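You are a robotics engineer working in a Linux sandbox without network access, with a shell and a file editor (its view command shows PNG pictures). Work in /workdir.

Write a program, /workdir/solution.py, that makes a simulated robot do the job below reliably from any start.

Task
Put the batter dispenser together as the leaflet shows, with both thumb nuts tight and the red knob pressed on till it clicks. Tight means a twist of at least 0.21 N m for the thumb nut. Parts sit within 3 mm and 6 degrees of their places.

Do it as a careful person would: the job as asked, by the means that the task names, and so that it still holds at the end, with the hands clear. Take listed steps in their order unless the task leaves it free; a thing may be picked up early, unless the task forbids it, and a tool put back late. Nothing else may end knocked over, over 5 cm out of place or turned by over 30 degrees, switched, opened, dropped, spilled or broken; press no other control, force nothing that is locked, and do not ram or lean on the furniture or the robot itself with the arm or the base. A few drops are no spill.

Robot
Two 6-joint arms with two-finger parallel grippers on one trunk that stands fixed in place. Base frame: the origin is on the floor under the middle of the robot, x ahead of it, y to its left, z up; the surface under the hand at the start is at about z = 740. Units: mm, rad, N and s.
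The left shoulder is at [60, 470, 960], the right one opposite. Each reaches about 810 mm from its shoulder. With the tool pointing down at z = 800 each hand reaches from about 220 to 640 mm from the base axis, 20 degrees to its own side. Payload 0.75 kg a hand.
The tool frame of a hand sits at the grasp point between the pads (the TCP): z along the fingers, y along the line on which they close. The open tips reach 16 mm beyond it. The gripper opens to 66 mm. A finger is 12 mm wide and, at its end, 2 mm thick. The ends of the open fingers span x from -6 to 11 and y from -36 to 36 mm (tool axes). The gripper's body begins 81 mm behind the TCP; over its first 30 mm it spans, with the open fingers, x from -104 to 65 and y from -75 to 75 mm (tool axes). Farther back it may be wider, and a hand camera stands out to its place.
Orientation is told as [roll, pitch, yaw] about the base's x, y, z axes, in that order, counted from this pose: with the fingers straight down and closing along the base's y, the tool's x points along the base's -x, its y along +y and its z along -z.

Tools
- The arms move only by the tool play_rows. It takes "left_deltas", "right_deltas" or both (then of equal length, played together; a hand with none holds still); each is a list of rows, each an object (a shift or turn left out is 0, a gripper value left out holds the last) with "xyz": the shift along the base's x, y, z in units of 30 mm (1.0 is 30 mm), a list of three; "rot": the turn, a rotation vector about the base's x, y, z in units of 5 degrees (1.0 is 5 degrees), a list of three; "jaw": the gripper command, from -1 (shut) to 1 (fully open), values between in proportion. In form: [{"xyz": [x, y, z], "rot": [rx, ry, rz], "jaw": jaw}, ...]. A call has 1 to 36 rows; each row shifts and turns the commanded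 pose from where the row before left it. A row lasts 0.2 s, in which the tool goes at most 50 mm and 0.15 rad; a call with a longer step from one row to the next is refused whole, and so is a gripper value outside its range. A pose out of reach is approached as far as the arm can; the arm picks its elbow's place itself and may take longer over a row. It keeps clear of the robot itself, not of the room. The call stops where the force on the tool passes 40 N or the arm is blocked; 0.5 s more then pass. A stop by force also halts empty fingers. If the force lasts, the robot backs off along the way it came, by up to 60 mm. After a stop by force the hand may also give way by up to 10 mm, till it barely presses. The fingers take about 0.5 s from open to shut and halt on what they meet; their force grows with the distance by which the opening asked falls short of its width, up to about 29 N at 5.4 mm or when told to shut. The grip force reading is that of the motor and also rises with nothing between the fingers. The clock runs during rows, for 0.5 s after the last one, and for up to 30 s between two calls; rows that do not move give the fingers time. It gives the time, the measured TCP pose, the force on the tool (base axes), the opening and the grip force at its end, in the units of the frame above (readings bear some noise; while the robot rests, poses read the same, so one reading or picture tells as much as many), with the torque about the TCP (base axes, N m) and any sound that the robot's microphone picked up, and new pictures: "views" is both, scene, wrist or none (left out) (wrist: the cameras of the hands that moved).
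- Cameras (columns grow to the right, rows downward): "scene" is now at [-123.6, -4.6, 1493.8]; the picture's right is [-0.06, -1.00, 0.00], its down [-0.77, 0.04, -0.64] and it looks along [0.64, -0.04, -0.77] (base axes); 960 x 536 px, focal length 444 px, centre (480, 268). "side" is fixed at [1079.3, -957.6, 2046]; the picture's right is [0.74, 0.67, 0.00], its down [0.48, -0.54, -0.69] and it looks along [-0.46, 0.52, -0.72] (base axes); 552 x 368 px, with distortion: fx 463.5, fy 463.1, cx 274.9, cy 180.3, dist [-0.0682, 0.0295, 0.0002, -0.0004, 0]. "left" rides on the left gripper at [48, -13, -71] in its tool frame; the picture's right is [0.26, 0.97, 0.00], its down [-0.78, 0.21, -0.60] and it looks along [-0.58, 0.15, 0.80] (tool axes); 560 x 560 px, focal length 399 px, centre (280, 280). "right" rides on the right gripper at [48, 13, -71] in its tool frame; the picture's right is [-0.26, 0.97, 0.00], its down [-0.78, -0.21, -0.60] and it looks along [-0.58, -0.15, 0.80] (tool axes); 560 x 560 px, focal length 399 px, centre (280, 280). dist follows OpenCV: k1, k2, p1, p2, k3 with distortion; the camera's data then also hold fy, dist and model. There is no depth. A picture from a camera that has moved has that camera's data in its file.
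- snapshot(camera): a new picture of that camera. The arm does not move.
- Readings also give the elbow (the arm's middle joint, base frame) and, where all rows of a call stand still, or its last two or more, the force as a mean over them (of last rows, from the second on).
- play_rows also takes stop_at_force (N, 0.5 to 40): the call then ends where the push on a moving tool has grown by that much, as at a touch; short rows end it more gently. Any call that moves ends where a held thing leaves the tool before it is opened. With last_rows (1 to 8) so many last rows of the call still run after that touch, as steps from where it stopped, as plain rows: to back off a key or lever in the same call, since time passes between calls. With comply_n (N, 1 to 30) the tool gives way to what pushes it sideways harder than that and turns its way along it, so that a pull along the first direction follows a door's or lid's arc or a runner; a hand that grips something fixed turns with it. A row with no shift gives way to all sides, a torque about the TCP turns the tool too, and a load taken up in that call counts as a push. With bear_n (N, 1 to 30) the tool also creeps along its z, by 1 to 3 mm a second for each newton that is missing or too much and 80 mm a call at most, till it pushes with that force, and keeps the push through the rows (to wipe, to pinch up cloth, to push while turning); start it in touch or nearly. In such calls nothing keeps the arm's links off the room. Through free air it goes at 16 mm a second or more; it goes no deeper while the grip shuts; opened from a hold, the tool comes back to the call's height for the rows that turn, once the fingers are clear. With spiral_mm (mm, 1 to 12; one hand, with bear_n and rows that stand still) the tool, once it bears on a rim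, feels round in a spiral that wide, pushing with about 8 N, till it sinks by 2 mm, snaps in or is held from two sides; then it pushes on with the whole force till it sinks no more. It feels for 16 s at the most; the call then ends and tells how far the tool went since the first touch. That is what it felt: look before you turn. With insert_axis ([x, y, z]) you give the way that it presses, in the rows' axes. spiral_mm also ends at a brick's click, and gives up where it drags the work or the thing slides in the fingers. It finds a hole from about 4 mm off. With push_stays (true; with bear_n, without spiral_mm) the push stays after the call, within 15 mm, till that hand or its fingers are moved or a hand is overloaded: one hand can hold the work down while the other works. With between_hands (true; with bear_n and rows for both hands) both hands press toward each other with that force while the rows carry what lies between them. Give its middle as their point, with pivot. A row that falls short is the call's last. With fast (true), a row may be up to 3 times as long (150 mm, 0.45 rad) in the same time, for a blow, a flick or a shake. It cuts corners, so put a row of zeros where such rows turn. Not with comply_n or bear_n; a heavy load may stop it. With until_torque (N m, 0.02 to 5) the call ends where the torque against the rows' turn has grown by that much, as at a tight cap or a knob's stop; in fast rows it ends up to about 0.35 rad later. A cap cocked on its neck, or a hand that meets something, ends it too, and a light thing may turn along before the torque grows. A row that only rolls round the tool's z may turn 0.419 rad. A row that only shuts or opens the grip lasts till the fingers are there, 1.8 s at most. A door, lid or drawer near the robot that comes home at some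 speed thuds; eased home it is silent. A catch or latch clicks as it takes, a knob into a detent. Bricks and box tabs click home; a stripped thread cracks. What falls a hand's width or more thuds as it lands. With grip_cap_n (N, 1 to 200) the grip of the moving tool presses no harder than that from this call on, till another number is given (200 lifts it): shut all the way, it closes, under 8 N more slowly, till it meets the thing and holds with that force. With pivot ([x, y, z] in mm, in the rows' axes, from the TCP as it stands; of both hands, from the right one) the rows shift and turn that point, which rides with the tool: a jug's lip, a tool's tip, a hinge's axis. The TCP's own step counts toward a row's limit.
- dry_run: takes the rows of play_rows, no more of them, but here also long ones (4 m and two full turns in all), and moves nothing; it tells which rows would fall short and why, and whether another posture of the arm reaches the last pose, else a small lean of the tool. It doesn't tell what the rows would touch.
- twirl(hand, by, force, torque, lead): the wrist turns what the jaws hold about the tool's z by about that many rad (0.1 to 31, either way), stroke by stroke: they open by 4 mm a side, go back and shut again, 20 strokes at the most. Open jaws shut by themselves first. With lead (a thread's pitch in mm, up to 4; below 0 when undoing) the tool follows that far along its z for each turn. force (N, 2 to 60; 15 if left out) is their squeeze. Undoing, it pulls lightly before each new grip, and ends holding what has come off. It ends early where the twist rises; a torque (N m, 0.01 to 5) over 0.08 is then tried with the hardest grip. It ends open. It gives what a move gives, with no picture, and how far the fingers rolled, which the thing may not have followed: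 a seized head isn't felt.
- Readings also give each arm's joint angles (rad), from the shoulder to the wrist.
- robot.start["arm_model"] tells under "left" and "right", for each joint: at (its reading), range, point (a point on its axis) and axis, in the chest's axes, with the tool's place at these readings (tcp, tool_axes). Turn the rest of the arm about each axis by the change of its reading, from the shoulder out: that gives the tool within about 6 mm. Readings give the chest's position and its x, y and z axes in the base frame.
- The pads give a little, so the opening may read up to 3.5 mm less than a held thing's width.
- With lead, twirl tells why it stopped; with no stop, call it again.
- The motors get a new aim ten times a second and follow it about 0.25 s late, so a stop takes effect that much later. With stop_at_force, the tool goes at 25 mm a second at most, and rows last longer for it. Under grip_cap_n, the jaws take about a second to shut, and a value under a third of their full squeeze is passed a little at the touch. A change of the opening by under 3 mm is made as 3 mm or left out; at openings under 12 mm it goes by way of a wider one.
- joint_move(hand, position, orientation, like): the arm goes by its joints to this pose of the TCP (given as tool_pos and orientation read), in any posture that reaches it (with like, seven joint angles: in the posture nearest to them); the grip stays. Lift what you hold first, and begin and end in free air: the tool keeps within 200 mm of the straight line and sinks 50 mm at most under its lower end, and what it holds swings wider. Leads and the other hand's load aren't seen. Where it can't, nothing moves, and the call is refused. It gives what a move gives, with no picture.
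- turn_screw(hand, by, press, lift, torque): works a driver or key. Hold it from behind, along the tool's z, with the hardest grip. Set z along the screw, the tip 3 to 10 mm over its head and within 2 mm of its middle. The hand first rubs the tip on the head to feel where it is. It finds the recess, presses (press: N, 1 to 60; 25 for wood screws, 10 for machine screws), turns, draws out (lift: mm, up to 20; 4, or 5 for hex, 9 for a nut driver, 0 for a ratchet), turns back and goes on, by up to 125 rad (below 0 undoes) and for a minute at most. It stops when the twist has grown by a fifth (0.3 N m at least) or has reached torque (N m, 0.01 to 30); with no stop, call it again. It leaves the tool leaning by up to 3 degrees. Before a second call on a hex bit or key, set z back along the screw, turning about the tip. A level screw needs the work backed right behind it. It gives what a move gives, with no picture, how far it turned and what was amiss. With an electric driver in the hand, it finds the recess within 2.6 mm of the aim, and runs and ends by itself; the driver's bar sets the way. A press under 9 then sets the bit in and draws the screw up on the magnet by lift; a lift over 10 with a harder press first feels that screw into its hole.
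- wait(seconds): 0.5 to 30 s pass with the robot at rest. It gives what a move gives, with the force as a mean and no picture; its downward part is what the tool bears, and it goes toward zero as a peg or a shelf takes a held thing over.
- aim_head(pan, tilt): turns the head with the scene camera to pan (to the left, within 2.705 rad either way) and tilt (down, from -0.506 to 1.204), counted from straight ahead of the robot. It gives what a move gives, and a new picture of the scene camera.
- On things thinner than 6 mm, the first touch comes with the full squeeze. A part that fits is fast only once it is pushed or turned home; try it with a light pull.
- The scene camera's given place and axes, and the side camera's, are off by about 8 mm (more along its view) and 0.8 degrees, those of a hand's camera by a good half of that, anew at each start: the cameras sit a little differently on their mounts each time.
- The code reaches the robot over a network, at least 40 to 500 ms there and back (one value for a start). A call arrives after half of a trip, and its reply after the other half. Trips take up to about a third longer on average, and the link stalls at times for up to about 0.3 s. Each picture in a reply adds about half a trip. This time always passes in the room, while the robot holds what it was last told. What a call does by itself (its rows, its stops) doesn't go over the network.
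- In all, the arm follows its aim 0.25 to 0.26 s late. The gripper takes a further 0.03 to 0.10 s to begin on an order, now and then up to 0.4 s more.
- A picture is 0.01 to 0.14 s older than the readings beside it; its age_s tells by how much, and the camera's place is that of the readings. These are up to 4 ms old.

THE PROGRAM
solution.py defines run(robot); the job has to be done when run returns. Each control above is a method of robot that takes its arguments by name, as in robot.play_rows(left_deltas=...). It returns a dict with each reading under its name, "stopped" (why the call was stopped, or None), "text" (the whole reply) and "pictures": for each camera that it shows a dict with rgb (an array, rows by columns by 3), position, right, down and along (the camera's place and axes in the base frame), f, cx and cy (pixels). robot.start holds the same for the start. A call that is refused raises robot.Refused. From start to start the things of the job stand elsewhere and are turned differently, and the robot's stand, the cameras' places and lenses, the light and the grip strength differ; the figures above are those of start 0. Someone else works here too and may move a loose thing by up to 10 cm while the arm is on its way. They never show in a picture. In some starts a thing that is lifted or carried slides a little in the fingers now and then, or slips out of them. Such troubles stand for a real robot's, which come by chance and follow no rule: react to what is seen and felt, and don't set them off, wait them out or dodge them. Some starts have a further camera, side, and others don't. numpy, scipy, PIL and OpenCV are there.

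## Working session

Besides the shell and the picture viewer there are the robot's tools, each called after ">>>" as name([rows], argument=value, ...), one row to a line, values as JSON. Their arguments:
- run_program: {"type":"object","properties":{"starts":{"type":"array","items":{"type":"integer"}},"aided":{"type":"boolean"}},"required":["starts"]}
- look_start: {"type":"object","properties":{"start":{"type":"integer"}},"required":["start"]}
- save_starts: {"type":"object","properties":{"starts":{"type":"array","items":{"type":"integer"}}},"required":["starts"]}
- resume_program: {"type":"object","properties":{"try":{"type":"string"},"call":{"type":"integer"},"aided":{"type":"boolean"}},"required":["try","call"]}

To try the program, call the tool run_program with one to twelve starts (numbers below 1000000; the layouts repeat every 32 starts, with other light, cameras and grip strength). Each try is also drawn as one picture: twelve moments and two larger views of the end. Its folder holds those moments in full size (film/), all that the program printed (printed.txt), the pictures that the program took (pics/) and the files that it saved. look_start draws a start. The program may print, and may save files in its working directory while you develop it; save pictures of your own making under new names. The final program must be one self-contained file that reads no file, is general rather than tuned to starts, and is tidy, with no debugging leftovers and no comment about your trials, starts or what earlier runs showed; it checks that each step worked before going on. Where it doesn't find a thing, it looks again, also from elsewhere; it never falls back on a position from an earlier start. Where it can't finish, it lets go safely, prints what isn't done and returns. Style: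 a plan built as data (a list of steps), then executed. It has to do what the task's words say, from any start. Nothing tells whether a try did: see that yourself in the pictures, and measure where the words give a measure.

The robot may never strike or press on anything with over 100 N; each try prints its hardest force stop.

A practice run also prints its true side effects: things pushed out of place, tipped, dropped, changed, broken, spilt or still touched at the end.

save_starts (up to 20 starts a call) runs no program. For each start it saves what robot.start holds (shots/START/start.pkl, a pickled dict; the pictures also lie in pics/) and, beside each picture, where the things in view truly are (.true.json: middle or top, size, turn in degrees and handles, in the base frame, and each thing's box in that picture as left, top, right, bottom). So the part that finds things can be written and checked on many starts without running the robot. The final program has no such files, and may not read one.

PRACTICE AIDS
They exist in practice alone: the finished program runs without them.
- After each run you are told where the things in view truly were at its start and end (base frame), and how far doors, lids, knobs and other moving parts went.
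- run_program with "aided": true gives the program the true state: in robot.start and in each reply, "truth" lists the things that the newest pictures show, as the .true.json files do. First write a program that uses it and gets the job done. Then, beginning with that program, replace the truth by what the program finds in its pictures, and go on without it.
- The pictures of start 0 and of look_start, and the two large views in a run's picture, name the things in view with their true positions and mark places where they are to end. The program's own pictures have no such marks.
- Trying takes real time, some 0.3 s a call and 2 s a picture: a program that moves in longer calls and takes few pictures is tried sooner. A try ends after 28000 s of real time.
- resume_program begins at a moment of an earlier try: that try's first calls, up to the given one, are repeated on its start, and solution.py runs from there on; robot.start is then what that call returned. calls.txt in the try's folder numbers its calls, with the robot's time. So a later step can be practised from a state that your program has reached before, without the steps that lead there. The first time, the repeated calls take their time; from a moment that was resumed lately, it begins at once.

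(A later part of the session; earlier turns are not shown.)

```bash
cd /workdir; ls; wc -l src/*.py; cat src/10_base.py src/25_parts.py
```

```text
dev
final.py
last.sh
mk.sh
pics
runs
shots
solution.py
src
start0
tmp
   158 src/10_base.py
   135 src/20_shape.py
    75 src/25_parts.py
   135 src/30_view.py
   205 src/32_fit.py
    51 src/35_calib.py
   188 src/40_arm.py
    99 src/50_room.py
   121 src/55_kinds.py
   140 src/60_cell.py
   178 src/65_eyes.py
   143 src/70_skills.py
   340 src/80_build.py
    56 src/90_plan.py
  2024 total
"""Puts the batter dispenser together with two soft, uncalibrated arms.

The program first calibrates both arms from their hand cameras' pictures. It
then finds every part by fitting a model of its edges to those pictures, and
works through PLAN. Lengths are mm; a pose is a 4 x 4 matrix.
"""
from contextlib import suppress
from copy import copy
from functools import cached_property
from itertools import chain, dropwhile, product, zip_longest
from typing import NamedTuple

import cv2
import numpy as np
from scipy import ndimage
from scipy.spatial import cKDTree
from scipy.spatial.transform import Rotation

HANDS = ("left", "right")
TABLE = 740.0
DOWN = np.diag([-1.0, 1.0, -1.0])
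UP = np.array([0.0, 0.0, 1.0])
norm = np.linalg.norm


class Trouble(Exception):
    """A step did not go as it should."""


# ---------------------------------------------------------------- geometry

def frame(p=(0, 0, 0), R=None):
    """Pose(s) from position(s) and rotation(s)."""
    p = np.asarray(p, float)
    R = np.eye(3) if R is None else R
    T = np.zeros(np.broadcast_shapes(p.shape[:-1], R.shape[:-2]) + (4, 4))
    T[..., :3, :3], T[..., :3, 3], T[..., 3, 3] = R, p, 1
    return T


def inverse(T):
    R = np.swapaxes(T[..., :3, :3], -1, -2)
    return frame(-(R @ T[..., :3, 3:])[..., 0], R)


def carry(T, points):
    """The points, given in the frame(s) T, in T's parent frame."""
    points = np.asarray(points, float)
    if points.ndim == 1:
        return T[..., :3, :3] @ points + T[..., :3, 3]
    return points @ np.swapaxes(T[..., :3, :3], -1, -2) + T[..., None, :3, 3]


def about(axis, angle):
    """Rotation(s) by angle (rad) about the axis 0, 1 or 2."""
    c, s = np.cos(angle), np.sin(angle)
    R = np.zeros(np.shape(angle) + (3, 3))
    i, j = (axis + 1) % 3, (axis + 2) % 3
    R[..., axis, axis] = 1
    R[..., i, i], R[..., i, j], R[..., j, i], R[..., j, j] = c, -s, s, c
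    return R


def spin(degrees):
    return about(2, np.radians(degrees))


def turn(degrees):
    """Rotation from a rotation vector in degrees."""
    return cv2.Rodrigues(np.radians(np.asarray(degrees, float)))[0]


def turn_of(R):
    return np.degrees(Rotation.from_matrix(R).as_rotvec())


def unit(v):
    return v / (norm(v, axis=-1, keepdims=True) + 1e-12)


def nudge(T, x):
    """T shifted by x[:3] and turned by x[3:] about its own origin, in the parent's axes."""
    return frame(T[:3, 3] + x[:3], turn(x[3:]) @ T[:3, :3])


def gap(A, B):
    """The nudge that takes B to A."""
    return np.r_[A[:3, 3] - B[:3, 3], turn_of(A[:3, :3] @ B[:3, :3].T)]


def raised(T, dz):
    return frame([0, 0, dz]) @ T


def pointing(heading, lean=0.0):
    """Tool axes with the fingers down, their tips leaning by `lean` toward `heading`."""
    return spin(heading) @ about(1, -np.radians(lean)) @ DOWN


def tilt_of(T):
    return np.degrees(np.arccos(np.clip(T[2, 2], -1, 1)))


def grid(*axes):
    """Every combination of the given values, one to a row."""
    return np.stack(np.meshgrid(*axes, indexing="ij"), -1).reshape(-1, len(axes)).astype(float)


class Links:
    """An arm's kinematics as the motors read them, with the elbow up."""

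    LOW = np.array([-2.0, -1.2, 0.5, -1.7, 0.3, -2.8])
    HIGH = np.array([2.0, 1.17, 2.7, 1.7, 2.1, 2.8])

    def __init__(self, start, hand):
        model = start["arm_model"][hand]
        shoulder, elbow, wrist = np.array(model["point"])[[1, 3, 5]]
        self.shoulder = shoulder + start["chest position"]
        self.upper, self.fore = norm(elbow - shoulder), norm(wrist - elbow)
        self.hand = norm(model["tcp"] - wrist)
        out = unit((wrist - shoulder)[:2]) @ (elbow - shoulder)[:2]
        self.bend = np.arctan2(out, (elbow - shoulder)[2]) - model["at"][1]
        self.key, self.signs = hand + "_joint angles", np.where([1, 0, 0, 1, 0, 1], np.sign(model["axis"][0][2]), 1)

    def read(self, reply):
        return self.signs * np.delete(reply[self.key], 2)

    def chain(self, q):
        """Tool pose, elbow, wrist and the forearm's axes."""
        plane = about(2, q[..., 0])
        elbow = self.shoulder + self.upper * (plane @ about(1, q[..., 1] + self.bend))[..., 2]
        fore = plane @ about(1, q[..., 1] + q[..., 2])
        wrist = elbow + self.fore * fore[..., 2]
        R = fore @ about(2, q[..., 3]) @ about(1, q[..., 4]) @ about(2, q[..., 5])
        return frame(wrist + self.hand * R[..., 2], R), elbow, wrist, fore

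    def pose(self, q):
        return self.chain(np.asarray(q, float))[0]

    def joints(self, T):
        """Joint angles for the pose(s); NaN where out of reach."""
        w = T[..., :3, 3] - self.hand * T[..., :3, 2] - self.shoulder
        out, high = np.hypot(w[..., 0], w[..., 1]), w[..., 2]
        a, b = self.upper, self.fore
        with np.errstate(invalid="ignore"):
            fold = np.arccos((out ** 2 + high ** 2 - a * a - b * b) / (2 * a * b))
        q1 = np.arctan2(w[..., 1], w[..., 0])
        q2 = np.arctan2(out, high) - np.arctan2(b * np.sin(fold), a + b * np.cos(fold)) - self.bend
        q3 = fold + self.bend
        M = np.swapaxes(about(2, q1) @ about(1, q2 + q3), -1, -2) @ T[..., :3, :3]
        return np.stack([q1, q2, q3, np.arctan2(M[..., 1, 2], M[..., 0, 2]),
                         np.arccos(np.clip(M[..., 2, 2], -1, 1)),
                         np.arctan2(M[..., 2, 1], -M[..., 2, 0])], -1)

    def room(self, q):
        """How far (rad) the joints are inside their limits; negative where they are not."""
        return np.nan_to_num(np.minimum(q - self.LOW, self.HIGH - q).min(-1), nan=-1)

# ---------------------------------------------------------------- the kit

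RACK = (310, -25, 750)  # where the bar is kept
SPAN = 78.0  # from the base's middle to a post
STUDS, ROD_SEAT = [(SPAN, 0, 177), (-SPAN, 0, 177)], (0, 0, 56)  # in the base's frame
NUT_TIGHT = 166.8  # the height in that frame of a nut that lies on the bar
ROD_TIP, KNOB_TOP = (0, 0, 134), (0, 0, 147)  # in the rod's frame
SPRING_TOP = (0, 0, 29.5)


def base_shape():
    shape = Shape("teal").box(0, 0, 0, 14, 94.4, 54.2, foot=False).lathe([(31, 14), (31, 18.2), (27.6, 18.2), (27.6, 14)], hidden=(0, 3))
    for x in (-SPAN, SPAN):
        shape.box(x, 0, 14, 37.8, 11, 11).loop(x, 0, 37.8, 6.25, 6.25)
    return shape


def funnel_shape():
    shape = Shape().lathe([(11.5, 0), (11.5, 10), (55.3, 67.8), (55.3, 105), (53, 105), (53, 68), (13.1, 13.7), (7.9, 13.7)])
    for x in (-SPAN, SPAN):
        shape.box(x * 73.5 / SPAN, 0, 97, 105, 19.5, 12.75).circle(x, 0, 105, 3.85)
    return shape


def bar_shape():
    shape = Shape("teal").box(0, 0, 0, 8, 93, 13)
    for x, radius in [(-SPAN, 3.6), (0, 4.85), (SPAN, 3.6)]:
        shape.circle(x, 0, 8, radius)
    return shape


def workplace_shape():
    shape = Shape().box(424.7, -232.2, 740, 748, 149.3, 82.1, foot=False).box(424.7, 182, 740, 748, 149.3, 82, foot=False)
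    for y in (-195, -270):
        shape.box(530, y, 748, 767.3, 11.3, 11.3)
    return shape.lathe([(15.8, 748), (15.8, 759.3)], 435, -270)


def ground(spots):
    """The height of the table, or of a board on it, at these places."""
    x, y = spots[..., 0], spots[..., 1]
    return TABLE * (x > 226) + 8.0 * ((abs(x - 424.7) < 149.3) & ((abs(y + 232.2) < 82.1) | (abs(y - 182) < 82)))


def leaflet_points(front, right):
    """The leaflets' slanting plane, whose foot is at x = `front`, from y = `right` on to the left."""
    height, y = grid(np.arange(0, 272, 7), np.arange(right, 900, 8)).T
    prop = grid(np.arange(0, 160, 7), [right], np.arange(0, 272, 7))
    return np.vstack([np.c_[0.58 * height, y, height], prop[prop[:, 0] > 0.58 * prop[:, 2]]]) + [front, 0, TABLE]


def unseen_points():
    """What the arms keep clear of until they have seen where things stand."""
    return np.vstack([grid(np.arange(200, 760, 12), np.arange(-500, 700, 12), [TABLE + 175]), leaflet_points(530, -600)])


def fixture_points(leaflet_edge):
    """The workplace, the leaflets behind it and the neighbouring kit, as points to keep clear of."""
    more = Shape().lathe([(27.3, 748), (27.3, 760.5), (12, 760.5)], 505, 185).lathe([(4, 748), (4, 760)], 435, -195)
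    more.box(310, -65, 740, 750, 26, 5).box(310, 15, 740, 750, 26, 5).box(310, -25, 740, 746, 5, 40)
    more.box(425, 430, 740, 748, 150, 85).box(342, 420, 748, 770, 36, 64).lathe([(55, 748), (55, 823), (0, 823)], 510, 405)
    beyond = grid(np.arange(260, 600, 12), np.arange(540, 900, 12), [790])
    return np.vstack([WORKPLACE.skin, more.skin, beyond, leaflet_points(587, leaflet_edge)])


PLUG = [(0, 0), (4.8, 1.2), (8.6, 4.4), (10.5, 9), (10.7, 15), (9, 19.5), (4, 26.3)]
BASE, FUNNEL, BAR, WORKPLACE = base_shape(), funnel_shape(), bar_shape(), workplace_shape()
LEAFLET, LEAFLET_POSE = Shape().box(153, 0, -3, 0, 153, 210, foot=False), frame([591.5, 0, TABLE], turn([0, -59.9, 0]))
CUP = Shape().lathe([(0, 0.4), (26, 0.4), (26, 25.7), (23.1, 25.7), (23.1, 4.5), (0, 4.5)])
POST = Shape().box(0, 0, 0, 137, 5.95, 5.95).lathe([(2.9, 137), (2.9, 161.8), (2, 163), (0, 163)], hidden=(1,))
ROD = Shape().lathe(PLUG + [(4, 68.5), (13.7, 68.5), (13.7, 72.3), (4, 72.3), (4, 132.5), (2.5, 134), (0, 134)], hidden=(7,))
SPRING = Shape().lathe([(6.9, 0.5), (6.9, 29.5), (5.3, 29.5)])
RING = Shape("red").lathe([(8.3, 0.3), (13.3, 0.3), (13.3, 17.7), (8.3, 17.7), (8.3, 0.3)], hidden=(4,))
NUT = Shape("dark").lathe([(3.3, 0), (7, 0), (7, 5.8), (13.7, 5.8), (13.7, 17), (3.3, 17), (3.3, 0)], hidden=(6,))
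KNOB = Shape("red").lathe([(4, 0.3), (14.8, 0.3), (14.8, 16.6), (14.2, 18.2), (12.4, 19.9), (8.7, 21.9), (4, 22.8), (0, 23)])
```

```bash
cd /workdir; cat src/70_skills.py
```

```text
# ---------------------------------------------------------------- picking up and moving parts

class Hands(Eyes):
    """Gets a part into a hand, in a grip in which it can be put in its place."""

    def carry_costs(self, thing, arm, start, ends, rise, clutter):
        """The strain of taking the thing from `start` to each of the `ends` (rows) in each grip (columns)."""
        kind, costs = thing.kind, np.full((len(ends), len(thing.kind.grips)), np.inf)
        take = self.strain(arm, start @ kind.grips, kind.opening, clutter, 30) + kind.costs
        usable = np.isfinite(take)
        if usable.any():
            put = self.strain(arm, ends[:, None] @ kind.grips[usable], kind.opening - 4, clutter, rise)
            costs[:, usable] = take[usable] + put
        return costs

    def best_carry(self, thing, start, end, rise, clutter):
        """The strain, arm and grip of the easiest direct carry."""
        choices = []
        for arm in self.arms:
            costs = self.carry_costs(thing, arm, start, end @ thing.kind.turns, rise, clutter).min(0)
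            choices.append((costs.min(), arm, thing.kind.grips[costs.argmin()]))
        return min(choices, key=lambda choice: choice[0])

    def free_spots(self, thing, rest, clutter):
        """Poses in which the thing could be left in this way of resting, the handiest first."""
        spots = grid(np.arange(262, 570, 22), np.arange(-300, 260, 22))
        spots, points = np.c_[spots, ground(spots)], carry(rest, thing.shape.corners)
        foot = points[points[:, 2] < 10, None] + 7 * spin(ROUND[::3])[:, :, 0]
        level = np.ptp(ground(spots[:, None] + foot.reshape(-1, 3)), axis=1) == 0
        tall = cKDTree(clutter.tree.data[clutter.tree.data[:, 2] > TABLE + 8.5, :2])
        room = tall.query((spots[:, None] + points)[..., :2])[0].min(1)
        far = sum(norm(spots - arm.root[:3, 3] - arm.links.shoulder, axis=1) ** 2 for arm in self.arms) ** 0.5
        chosen = [RACK] if thing.name == "bar" and abs(rest[1, 0]) > 0.99 else []
        for i in np.argsort(far - 4 * np.minimum(room, 40)):
            if level[i] and room[i] > 14 and all(norm(spots[i] - np.array(other)) > 50 for other in chosen):
                chosen.append(spots[i])
        return frame(np.reshape(chosen, (-1, 3))) @ rest

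    def relay(self, thing, end, rise, later=(), limit=np.inf):
        """Moves the thing to where its carry to `end` strains less than `limit`; tells whether there is such a place.

        The shapes `later` are those that will be in the way by then.
        """
        now, then = self.clutter(without=[thing]), self.clutter(without=[thing], more=later)
        for rests in thing.kind.stable:
            best, spots = (np.inf,), zip_longest(*(self.free_spots(thing, rest, then) for rest in rests))
            for count, spot in enumerate(spot for row in spots for spot in row if spot is not None):
                if count >= 40 or count >= 5 and best[0] < 4 + count / 2:
                    break
                cost, arm, grip = self.best_carry(thing, thing.pose, spot, 30, now)
                onward = self.best_carry(thing, spot, end, rise, then)[0] if cost < best[0] else np.inf
                if onward < limit and cost + onward < best[0]:
                    best = (cost + onward, arm, grip, spot)
            if best[0] < np.inf:
                note("relay", thing.name, best[0], best[1].name, show(best[3]), count)
                self.pick(thing, *best[1:3])
                self.put_aside(thing, best[3:])
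                return True
        return False

    def pick(self, thing, arm, grip):
        self.park(arm.other)
        self.travel(arm, thing.pose @ grip @ frame([0, 0, -45]), thing.kind.opening)
        self.confirm(thing, arm.look())
        T = thing.pose @ grip
        for back, within in [(20, 1.5), (0, 1.2)]:
            if not arm.slide(T @ frame([0, 0, -back]), 8):
                raise Trouble(f"the hand met something near the {thing.name}")
            arm.settle(T @ frame([0, 0, -back]), within, 2)
        before = arm.tool
        width = arm.grip(0, thing.kind.force)
        note("gripped", thing.name, width, gap(before, T))
        if abs(width - thing.kind.width + 0.5) > 3:
            arm.grip(thing.kind.opening)
            self.withdraw(arm)
            thing.lose()
            raise Trouble(f"the fingers missed the {thing.name}")
        rises, others = np.arange(20, 130, 5), self.clutter(without=[thing]).tree
        free = others.query(carry(thing.pose, thing.shape.corners) + rises[:, None, None] * UP)[0].min(1) > 6
        lifted = thing.centre[2] + rises[free.argmax()] + 10
        thing.pose, thing.arm, thing.grip, thing.views = inverse(before) @ thing.pose, arm, grip, []
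        thing.pose = thing.guess().first
        for _ in range(3):
            arm.slide(raised(arm.tool, lifted - thing.centre[2]), 6)
            self.feel(thing)
            self.refit(thing, [arm.look()], (1.7, 4, 10), enough=0.55)
            if thing.centre[2] > lifted - 5:
                break

    def feel(self, thing):
        """Makes sure that the thing is still between the fingers."""
        if thing.arm.opening < max(thing.kind.width - 6, 1.5):
            thing.lose()
            raise Trouble(f"the {thing.name} slipped from the fingers")

    def best_end(self, thing, end, rise):
        """Of the poses that look like `end`, the one that the held thing is most easily brought to, if any."""
        ends, clutter = end @ thing.kind.turns, self.clutter()
        costs = self.strain(thing.arm, ends @ inverse(thing.pose), thing.kind.opening - 4, clutter, rise, 25)
        return ends[costs.argmin()] if costs.min() < np.inf else None

    def put_aside(self, thing, wish=()):
        """Sets the held thing down on the table: as it is wished, or else on any free spot."""
        arm, clutter = thing.arm, self.clutter()
        spots = chain(wish, (spot for rest in np.vstack(thing.kind.stable) for spot in self.free_spots(thing, rest, clutter)[:12]))
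        end = next((end for spot in spots if (end := self.best_end(thing, spot, 20)) is not None), None)
        if end is None:
            raise Trouble(f"there is no room to set the {thing.name} down")
        self.travel(arm, raised(end, 25) @ inverse(thing.pose))
        self.feel(thing)
        self.refit(thing, [arm.look()], (1.7, 4, 10), enough=0.55)
        T = end @ inverse(thing.pose)
        arm.slide(raised(T, 6), 8)
        arm.settle(raised(T, 6), 1, 2)
        arm.slide(raised(T, -2), 1.5, pressing=True)
        self.let_go(thing)
        self.inspect(thing)
        self.locate(thing)

    def let_go(self, thing):
        arm = thing.arm
        thing.pose, thing.arm = thing.world, None
        arm.grip(thing.kind.opening - 4)
        self.withdraw(arm)

    def fetch(self, thing, end, rise):
        """Gets the thing in hand, by way of the table where need be; gives the pose to bring it to."""
        for _ in range(4):
            if thing.arm is None:
                self.locate(thing)
                cost, arm, grip = self.best_carry(thing, thing.pose, end, rise, self.clutter(without=[thing]))
                note("carry", thing.name, arm.name, cost, grip[:3, 3], np.degrees(np.arccos(-grip[2, 2])))
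                if cost > 12 and self.relay(thing, end, rise, limit=cost / 2):
                    continue
                if cost == np.inf:
                    raise Trouble(f"the {thing.name} cannot be reached")
                self.pick(thing, arm, grip)
            chosen = self.best_end(thing, end, rise - 8)
            if chosen is not None:
                return chosen
            self.put_aside(thing)
        raise Trouble(f"no grip on the {thing.name} will do")
```

```bash
cd /workdir; cat src/80_build.py src/90_plan.py
```

```text
# ---------------------------------------------------------------- putting parts together

SNUG = 0.14  # N m; a nut that runs freely takes less


class Gate(NamedTuple):
    """Where a part that is lowered onto its seat first meets its `host`: at the host's `marks`, `height` above the seat."""
    host: str
    height: float
    marks: list


class Seat(NamedTuple):
    """A part's place in the base's frame, the gates on its way down, and the `host` that then bears it.

    It is aimed to `within` mm, let go `drop` above its place, and may then sink by `sinks`.
    """
    part: str
    at: tuple
    gates: list
    host: str = "base"
    drop: float = 0.0
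    within: float = 0.7
    sinks: float = 0.0

    @property
    def home(self):
        return next(gate for gate in self.gates if gate.host == self.host)


class Builder(Hands):
    """Does the steps of the plan."""

    def line_up(self, thing, arm, gate, scale=1.0):
        """Looks at a part and a gate with both hands and fits the two to each other; tells whether the part was seen."""
        base, host = self.named("base"), self.named(gate.host)
        marks, views = carry(host.pose, gate.marks), [arm.look()]
        for mark in sorted(marks, key=lambda mark: norm(mark - arm.other.tool[:3, 3])):
            near = mark + 8 * unit(views[0].eye - mark)
            eyes = [views[0].eye] if views[0].sees(near[None], self.scenery(), 20)[0] else []
            for _ in range(2 - len(eyes) if len(marks) == 1 else 1):
                views += self.watch(arm.other, mark, eyes) or self.watch(arm.other, mark + 15 * UP, eyes)
                eyes.append(views[-1].eye)
        self.agree(views, marks.mean(0))
        if not self.refit(base, views, (1, 4, 11), 0.42) and base.in_view:
            self.doubted = True
            raise Trouble("the base is not where it was")
        if host is not base:
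            self.refit(host, views, (1, 4), 0.42)
        if not self.refit(thing, views, (scale, 4, 10)):
            return False
        guesses = [host.guess(), thing.guess()]
        polish(guesses, views, self.screens(thing, host), marks, reaches=(4, 3, 2, 2))
        self.put(host, guesses[0].pose)
        self.put(thing, guesses[1].pose)
        note("  lined", guesses[0].moved, guesses[1].moved)
        return True

    def find_base(self):
        """Finds the base anew if it has been missed."""
        base = self.named("base")
        if self.doubted and not self.refit(base, self.look_round(base.centre, 230), (2, 6, 14), 0.5):
            self.put(base, self.search_base(base))
        for rod in (thing for thing in self.things if self.doubted and thing.name == "rod" and thing.host):
            self.put(rod, base.pose @ frame(ROD_SEAT))
        self.doubted = False
        return base

    def search_base(self, base):
        """The pose of a base that has been moved, sought from above all that may stand on it."""
        things, fixtures, bare = self.things, self.fixtures, Thing("base")
        top = max(carry(thing.pose, thing.shape.skin)[:, 2].max() for thing in things if thing is base or thing.host)
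        self.things = [thing for thing in things if thing is not base and not thing.host]
        self.fixtures = np.vstack([fixtures, grid(*[np.arange(-180, 181, 15)] * 2, [0]) + [*base.centre[:2], top]])
        try:
            if not self.seek(bare, base.centre, 130, 300):
                raise Trouble("the base is nowhere to be seen")
        finally:
            self.things, self.fixtures = things, fixtures
        return max(bare.pose @ base.kind.turns, key=lambda pose: pose[:, 0] @ base.pose[:, 0])

    def target(self, seat, gate, turned):
        """Where the part is to end: on the base's seat, or wherever the loose thing that it goes over stands."""
        T = self.named("base").pose @ frame(seat.at) @ turned
        if gate.host != "base":
            T[:2, 3] = carry(self.named(gate.host).pose, gate.marks[0])[:2]
        return T

    def approach(self, seat):
        """The pose in which a part is let go, and how high above that it is brought in."""
        return self.named("base").pose @ frame(seat.at + seat.drop * UP), seat.gates[0].height + 16 - seat.drop

    def choose(self, seat, taken=()):
        """The loose part for a seat: of two like ones, that which lies farther along the base's x axis."""
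        loose = [thing for thing in self.things if thing.name == seat.part and not thing.host and thing not in taken]
        for thing in loose:
            self.locate(thing)
        return max(loose, key=lambda thing: (thing.arm is not None, thing.centre @ self.named("base").pose[:3, 0]))

    def make_room(self, seats):
        """Moves each part that could not be fetched once the assembly has grown."""
        base, built, taken = self.named("base"), [], []
        base.pose = max(base.pose @ base.kind.turns, key=lambda pose: pose[:2, 0] @ [0.6, 0.8])
        for seat in seats:
            thing, (end, rise) = self.choose(seat, taken), self.approach(seat)
            if thing.arm:
                self.put_aside(thing)
            now, then = (self.best_carry(thing, thing.pose, end, rise, self.clutter(without=taken + [thing], more=more))[0]
                         for more in ([], built))
            note("room", thing.name, now, then)
            if thing.shape.radius < 40 and then > max(now + 3, 7) or then > now + 20:
                self.relay(thing, end, rise, built, then)
            built.append((thing.shape, base.pose @ frame(seat.at)))
            taken.append(thing)

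    def scrub(self, thing, pose):
        """Rubs the held part round in a small spiral, and to and fro, while pressing it toward `pose`."""
        twist = min(3, 60 / norm(thing.shape.skin[:, :2], axis=1).max())
        path = [nudge(pose, np.r_[spin(angle) @ [min(0.5 + angle / 350, 2), 0, 0], 0, 0, twist * np.sin(angle / 25)])
                for angle in range(0, 900, 30)]
        thing.arm.play(thing.arm.joints(np.array(path + [pose]) @ inverse(thing.pose)), pressing=True)

    def pass_gate(self, thing, seat, gate, turned):
        """Aims the held part at a gate and lowers it through, trying again a little aside where it catches."""
        arm = thing.arm

        def entry(height):
            return frame(offset + (gate.height + height) * UP) @ self.target(seat, gate, turned)

        def sinks(depth, needed):
            arm.slide(entry(-depth) @ inverse(thing.pose), 1.5, pressing=True)
            note("peck", gap(thing.world, entry(0)), arm.reading("force"))
            if gap(entry(0), thing.world)[2] < needed:
                self.scrub(thing, entry(1 - depth))
                note("scrub", gap(thing.world, entry(0)), arm.reading("force"))
            return gap(entry(0), thing.world)[2] >= needed

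        for attempt in range(8):
            offset = spin(137.5 * attempt) @ [0.65 * max(attempt - 1, 0) ** 0.5, 0, 0]
            for _ in range(3):
                before = entry(0) @ inverse(thing.pose)
                self.feel(thing)
                if not self.line_up(thing, arm, gate):
                    raise Trouble(f"the {thing.name} is not to be seen in the hand")
                change = norm(gap(entry(0) @ inverse(thing.pose), before))
                if change > 15:
                    raise Trouble(f"the {thing.name} has shifted")
                self.make_way(arm, entry(-5) @ inverse(thing.pose))
                arm.slide(entry(7) @ inverse(thing.pose), 8)
                if change < 4:
                    break
            arm.slide(entry(3) @ inverse(thing.pose), 8)
            arm.settle(entry(3) @ inverse(thing.pose), seat.within, 3)
            note("hover", gap(thing.world, entry(0)))
            if sinks(5, 1.5) and (gate.height < 6 or sinks(9, 4.2)):
                return
            arm.slide(raised(arm.tool, 7), 4)
        self.doubted = True
        raise Trouble(f"the {thing.name} does not go in")

    def sits(self, thing, arm, seat, turned, above, aside=4):
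        """Looks whether a part is on its seat, or at most `above` over it and `aside` beside it."""
        seen = self.line_up(thing, arm, seat.home, 1.7)
        off = gap(thing.world, self.target(seat, seat.home, turned))
        note("sits", thing.name, seen, off)
        return seen and norm(off[:2]) < aside and -seat.sinks - 4 < off[2] < above and tilt_of(turned @ inverse(thing.world)) < 14

    def lower(self, thing, seat, turned):
        """Takes the held part down through its gates; it is lifted out again if it does not get to its seat."""
        arm, first = thing.arm, seat.gates[0]
        try:
            for gate in seat.gates:
                self.pass_gate(thing, seat, gate, turned)
            for attempt in range(3):
                end = raised(self.target(seat, seat.gates[-1], turned), seat.drop or -2)
                self.make_way(arm, end @ inverse(thing.pose))
                arm.slide(end @ inverse(thing.pose), 2.5, pressing=True)
                if gap(thing.world, end)[2] > 6 and attempt != 1:
                    self.scrub(thing, raised(end, gap(thing.world, end)[2] - 4))
                    continue
                self.feel(thing)
                if self.sits(thing, arm, seat, turned, 3 * seat.drop + 4, 6):
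                    return
            raise Trouble(f"the {thing.name} did not reach its seat")
        except Trouble:
            if thing.arm:
                height = gap(thing.world, self.target(seat, first, turned))[2]
                self.park(arm.other)
                arm.slide(raised(arm.tool, max(first.height + 14 - height, 5)), 5)
            raise

    def mount(self, seat):
        """Takes a loose part to its seat, and makes sure that it stays there."""
        base = self.find_base()
        thing, (end, rise), first = self.choose(seat), self.approach(seat), seat.gates[0]
        turned, arm = inverse(end) @ self.fetch(thing, end, rise), thing.arm
        self.travel(arm, raised(self.target(seat, first, turned), first.height + 12) @ inverse(thing.pose))
        self.lower(thing, seat, turned)
        self.let_go(thing)
        thing.pose = self.target(seat, seat.home, np.eye(4))
        if not any(self.sits(thing, arm, seat, np.eye(4), 3) for _ in range(2)):
            self.doubted = True
            raise Trouble(f"the {thing.name} did not stay in its seat")
        thing.host = self.named(seat.host)
        if thing.host is base and thing.name not in ("rod", "nut"):
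            base.shape = base.shape.plus(thing.shape, seat.at)
            self.things.remove(thing)

    def mounted(self, seat):
        """The part on a seat, which is put there first if it is missing."""
        place = carry(self.find_base().pose, seat.at)
        for thing in self.things:
            if thing.name == seat.part and thing.host and norm(thing.pose[:3, 3] - place) < 50:
                return thing
        self.mount(seat)
        return self.mounted(seat)

    def stroke(self, nut):
        """The arm and the row of tool poses, in the nut's frame, that give the nut the best turn."""
        clutter, best = self.clutter(without=[nut]), (-np.inf, None, None)
        leans, headings = np.arange(0, 51, 10), np.arange(360, -180, -15)
        grips = holds([12], headings, leans).reshape(len(headings), len(leans), 4, 4).swapaxes(0, 1)
        for arm in self.arms:
            for row, costs in zip(grips, self.strain(arm, nut.pose @ grips, 44, clutter, 10, 30)):
                for start, count in product(range(24), range(4, 12)):
                    merit = min(count, 9) / 2 - costs[start:start + count].max()
                    best = max(best, (merit, arm, row[start:start + count]), key=lambda choice: choice[0])
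        if best[1] is None:
            raise Trouble("no hand can turn the nut")
        return best[1:]

    def nut_height(self, nut):
        """How far a nut still is from lying on the bar."""
        return inverse(nut.host.pose)[2] @ nut.pose[:, 3] - NUT_TIGHT

    def twist(self, nut, arm, grips, torque, step):
        """Grips a nut, turns it along the grips and lets go; gives the turns made, and whether the torque ended them."""
        arm.slide(nut.pose @ grips[0], 8)
        arm.settle(nut.pose @ grips[0], 1.2, 2)
        width, start = arm.grip(0), arm.tool
        if abs(width - nut.kind.width) > 3.5:
            arm.grip(44)
            self.withdraw(arm)
            self.doubted = True
            if width < 10 and not self.refit(nut, self.look_round(nut.centre, 130), good=0.45):
                nut.lose()
            raise Trouble("the fingers missed the nut")
        lead = min((len(grips) - 1) / 24, self.nut_height(nut))
        arm.follow(arm.joints(raised(nut.pose, -lead) @ grips[1:]), step, pressing=True, until_torque=torque)
        turns, stopped = -gap(arm.tool, start)[5] / 360, self.bench.reply["stopped"] or ""
        note("turn", width, turns * 360, torque, arm.reading("wrist_torque"), stopped[:60])
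        nut.pose = raised(nut.pose, -min(turns, self.nut_height(nut)))
        arm.grip(44)
        arm.follow(arm.joints(nut.pose @ grips[:max(1, int(24 * turns))][::-1]))
        return turns, "torque" in stopped or "left the tool" in stopped

    def wind(self, nut, arm, grips, torque):
        """Runs a nut down for a few turns, and pulls it up whenever it resists; tells whether it is tight.

        It is tight once it withstands the torque twice, or once the fingers' hardest grip keeps slipping on it.
        """
        turned = stiff = withstood = 0
        while turned < 3.4 or stiff:
            turns, stopped = self.twist(nut, arm, grips, SNUG, 30)
            turned, stiff = turned + max(turns, 0.1), stiff + 1 if stopped else 0
            withstood = withstood + self.twist(nut, arm, grips[:3], torque, 8)[1] if stopped else 0
            if withstood == 2 or stiff == 4:
                return True
        return False

    def tighten(self, seat, torque):
        """Screws a nut down until it lies on the bar and withstands the torque."""
        nut, base = self.mounted(seat), self.named("base")
        for _ in range(4):
            nut.pose = base.pose @ frame([*seat.at[:2], np.clip(NUT_TIGHT + self.nut_height(nut), NUT_TIGHT, seat.at[2])])
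            arm, grips = self.stroke(nut)
            note("stroke", arm.name, len(grips), np.degrees(np.arccos(-grips[0, 2, 2])))
            self.park(arm.other)
            self.travel(arm, nut.pose @ grips[0] @ frame([0, 0, -30]), 44)
            self.refit(nut, [arm.look()], (1, 2), 0.45, 0.6)
            tight = self.wind(nut, arm, grips, torque)
            self.withdraw(arm)
            if not self.sits(nut, arm, seat, np.eye(4), 3):
                self.doubted = True
                raise Trouble("the nut is not to be seen on its stud")
            if tight and self.nut_height(nut) < 1.6:
                return
        raise Trouble("the nut does not come tight")

    def press(self, seat):
        """Presses the knob with the shut fingertips, ever harder, until it clicks."""
        knob, rod = self.mounted(seat), self.named("rod")
        tips = np.array([frame(carry(rod.pose, KNOB_TOP), pointing(heading, lean)) @ frame([-4 - min(0.3 * lean, 3), 0, -16])
                         for heading in ROUND for lean in (0, 10, 20, 30, 40)])
        costs = np.array([self.strain(arm, tips, 0, self.clutter(without=[knob]), 15, 20) for arm in self.arms])
        if costs.min() == np.inf:
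            raise Trouble("no hand can press the knob")
        arm, T = self.arms[costs.min(1).argmin()], tips[costs.min(0).argmin()]
        note("press", arm.name, costs.min(), np.degrees(np.arccos(-T[2, 2])))
        self.park(arm.other)
        self.travel(arm, raised(T, 18), 0)
        arm.slide(raised(T, 5), 5)
        arm.settle(raised(T, 5), 1)
        aim, unloaded = T, arm.reading("force")[2]
        while not self.clicked() and arm.reading("force")[2] - unloaded < 36 and gap(T, arm.tool)[2] < 12 and gap(T, aim)[2] < 90:
            drift = gap(T, arm.tool) * [1, 1, 0, 1, 1, 1]
            aim = raised(nudge(aim, 0.8 * drift), -4)
            note("pressing", gap(arm.tool, T), gap(aim, T), arm.reading("force"))
            if not arm.play(arm.line(nudge(aim, np.r_[0, 0, 2, 0, 0, 0]), aim), pressing=True):
                break
        arm.play(arm.line(arm.place(arm.aim), raised(T, 18)), pressing=True)
        if not self.clicked():
            arm.grip(66)
            if not self.sits(knob, arm, seat, np.eye(4), 3):
                knob.lose()
            raise Trouble("the knob did not click")

    def clicked(self):
        return any(word in sound for sound in self.bench.sounds for word in ("snap", "click"))

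    def recover(self, afresh):
        """Gets the hands clear after trouble; to start `afresh`, what they hold is set down."""
        for arm in self.arms:
            if not self.held(arm) and norm(gap(arm.tool, arm.rest)[:3]) > 30:
                self.withdraw(arm)
                self.park(arm)
        for thing in [thing for thing in self.things if thing.arm]:
            self.feel(thing)
            if afresh:
                self.put_aside(thing)

    def stand_clear(self):
        """Sets down what the hands hold, and parks them."""
        for arm in 2 * self.arms:
            with suppress(Trouble):
                if self.held(arm):
                    self.put_aside(self.held(arm))
            self.park(arm)


# ---------------------------------------------------------------- the plan

CUP_SEAT = Seat("cup", (0, 0, 14), [Gate("base", 4, [(0, 0, 18)])], within=1)
POST_SEATS = [Seat("post", (x, 0, 14), [Gate("base", 24, [(x, 0, 38)])]) for x in (SPAN, -SPAN)]
FUNNEL_SEAT = Seat("funnel", (0, 0, 54), [Gate("base", 26, STUDS)])
VALVE_SEAT = Seat("rod", ROD_SEAT, [Gate("base", 105, [(0, 0, 165)])], within=3)
SPRING_SEAT = Seat("spring", (0, 0, 128.3), [Gate("rod", 61.7, [ROD_TIP])], "rod", drop=6)
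RING_SEAT = Seat("ring", (0, 0, 128.3), [Gate("rod", 61.7, [ROD_TIP]), Gate("spring", 29.5, [SPRING_TOP])], "rod", drop=6)
BAR_SEAT = Seat("bar", (0, 0, 159), [Gate("rod", 31, [ROD_TIP]), Gate("base", 18, STUDS)])
NUT_SEATS = [Seat("nut", (x, 0, 173), [Gate("base", 4, [(x, 0, 177)])], sinks=6) for x in (SPAN, -SPAN)]
KNOB_SEAT = Seat("knob", (0, 0, 186), [Gate("rod", 4, [ROD_TIP])], "rod", sinks=7)
SEATS = [CUP_SEAT, *POST_SEATS, FUNNEL_SEAT, VALVE_SEAT, SPRING_SEAT, RING_SEAT, BAR_SEAT, *NUT_SEATS, KNOB_SEAT]
TORQUE = 0.25

PLAN = [
    ("find the parts", Builder.take_stock),
    ("move the parts that would be shut in", Builder.make_room, SEATS),
    ("set the cup in the low ring", Builder.mount, CUP_SEAT),
    ("stand the first post in its socket", Builder.mount, POST_SEATS[0]),
    ("stand the second post in its socket", Builder.mount, POST_SEATS[1]),
    ("hang the funnel on the studs", Builder.mount, FUNNEL_SEAT),
    ("stand the valve rod in the funnel", Builder.mount, VALVE_SEAT),
    ("put the spring on the rod", Builder.mount, SPRING_SEAT),
    ("put the red ring on the rod", Builder.mount, RING_SEAT),
    ("lay the bar over the rod and the studs", Builder.mount, BAR_SEAT),
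    ("set the first thumb nut on", Builder.mount, NUT_SEATS[0]),
    ("tighten the first thumb nut", Builder.tighten, NUT_SEATS[0], TORQUE),
    ("set the second thumb nut on", Builder.mount, NUT_SEATS[1]),
    ("tighten the second thumb nut", Builder.tighten, NUT_SEATS[1], TORQUE),
    ("set the red knob on the rod", Builder.mount, KNOB_SEAT),
    ("press the knob till it clicks", Builder.press, KNOB_SEAT),
]


def attempt(builder, label, action, *arguments):
    """Tries a step of the plan until it works; tells whether it did."""
    for count in range(6):
        try:
            if count:
                builder.recover(afresh=count % 2 == 0)
            action(builder, *arguments)
            note("DONE", label)
            return True
        except Trouble as trouble:
            print(f"Trying to {label}: {trouble}.")
            note("TROUBLE", trouble)
    return False


def run(robot):
    builder = Builder(robot)
    left = list(dropwhile(lambda step: attempt(builder, *step), PLAN))
    builder.stand_clear()
    print("Not done: " + "; ".join(step[0] for step in left) + "." if left else "The dispenser is put together.")
```

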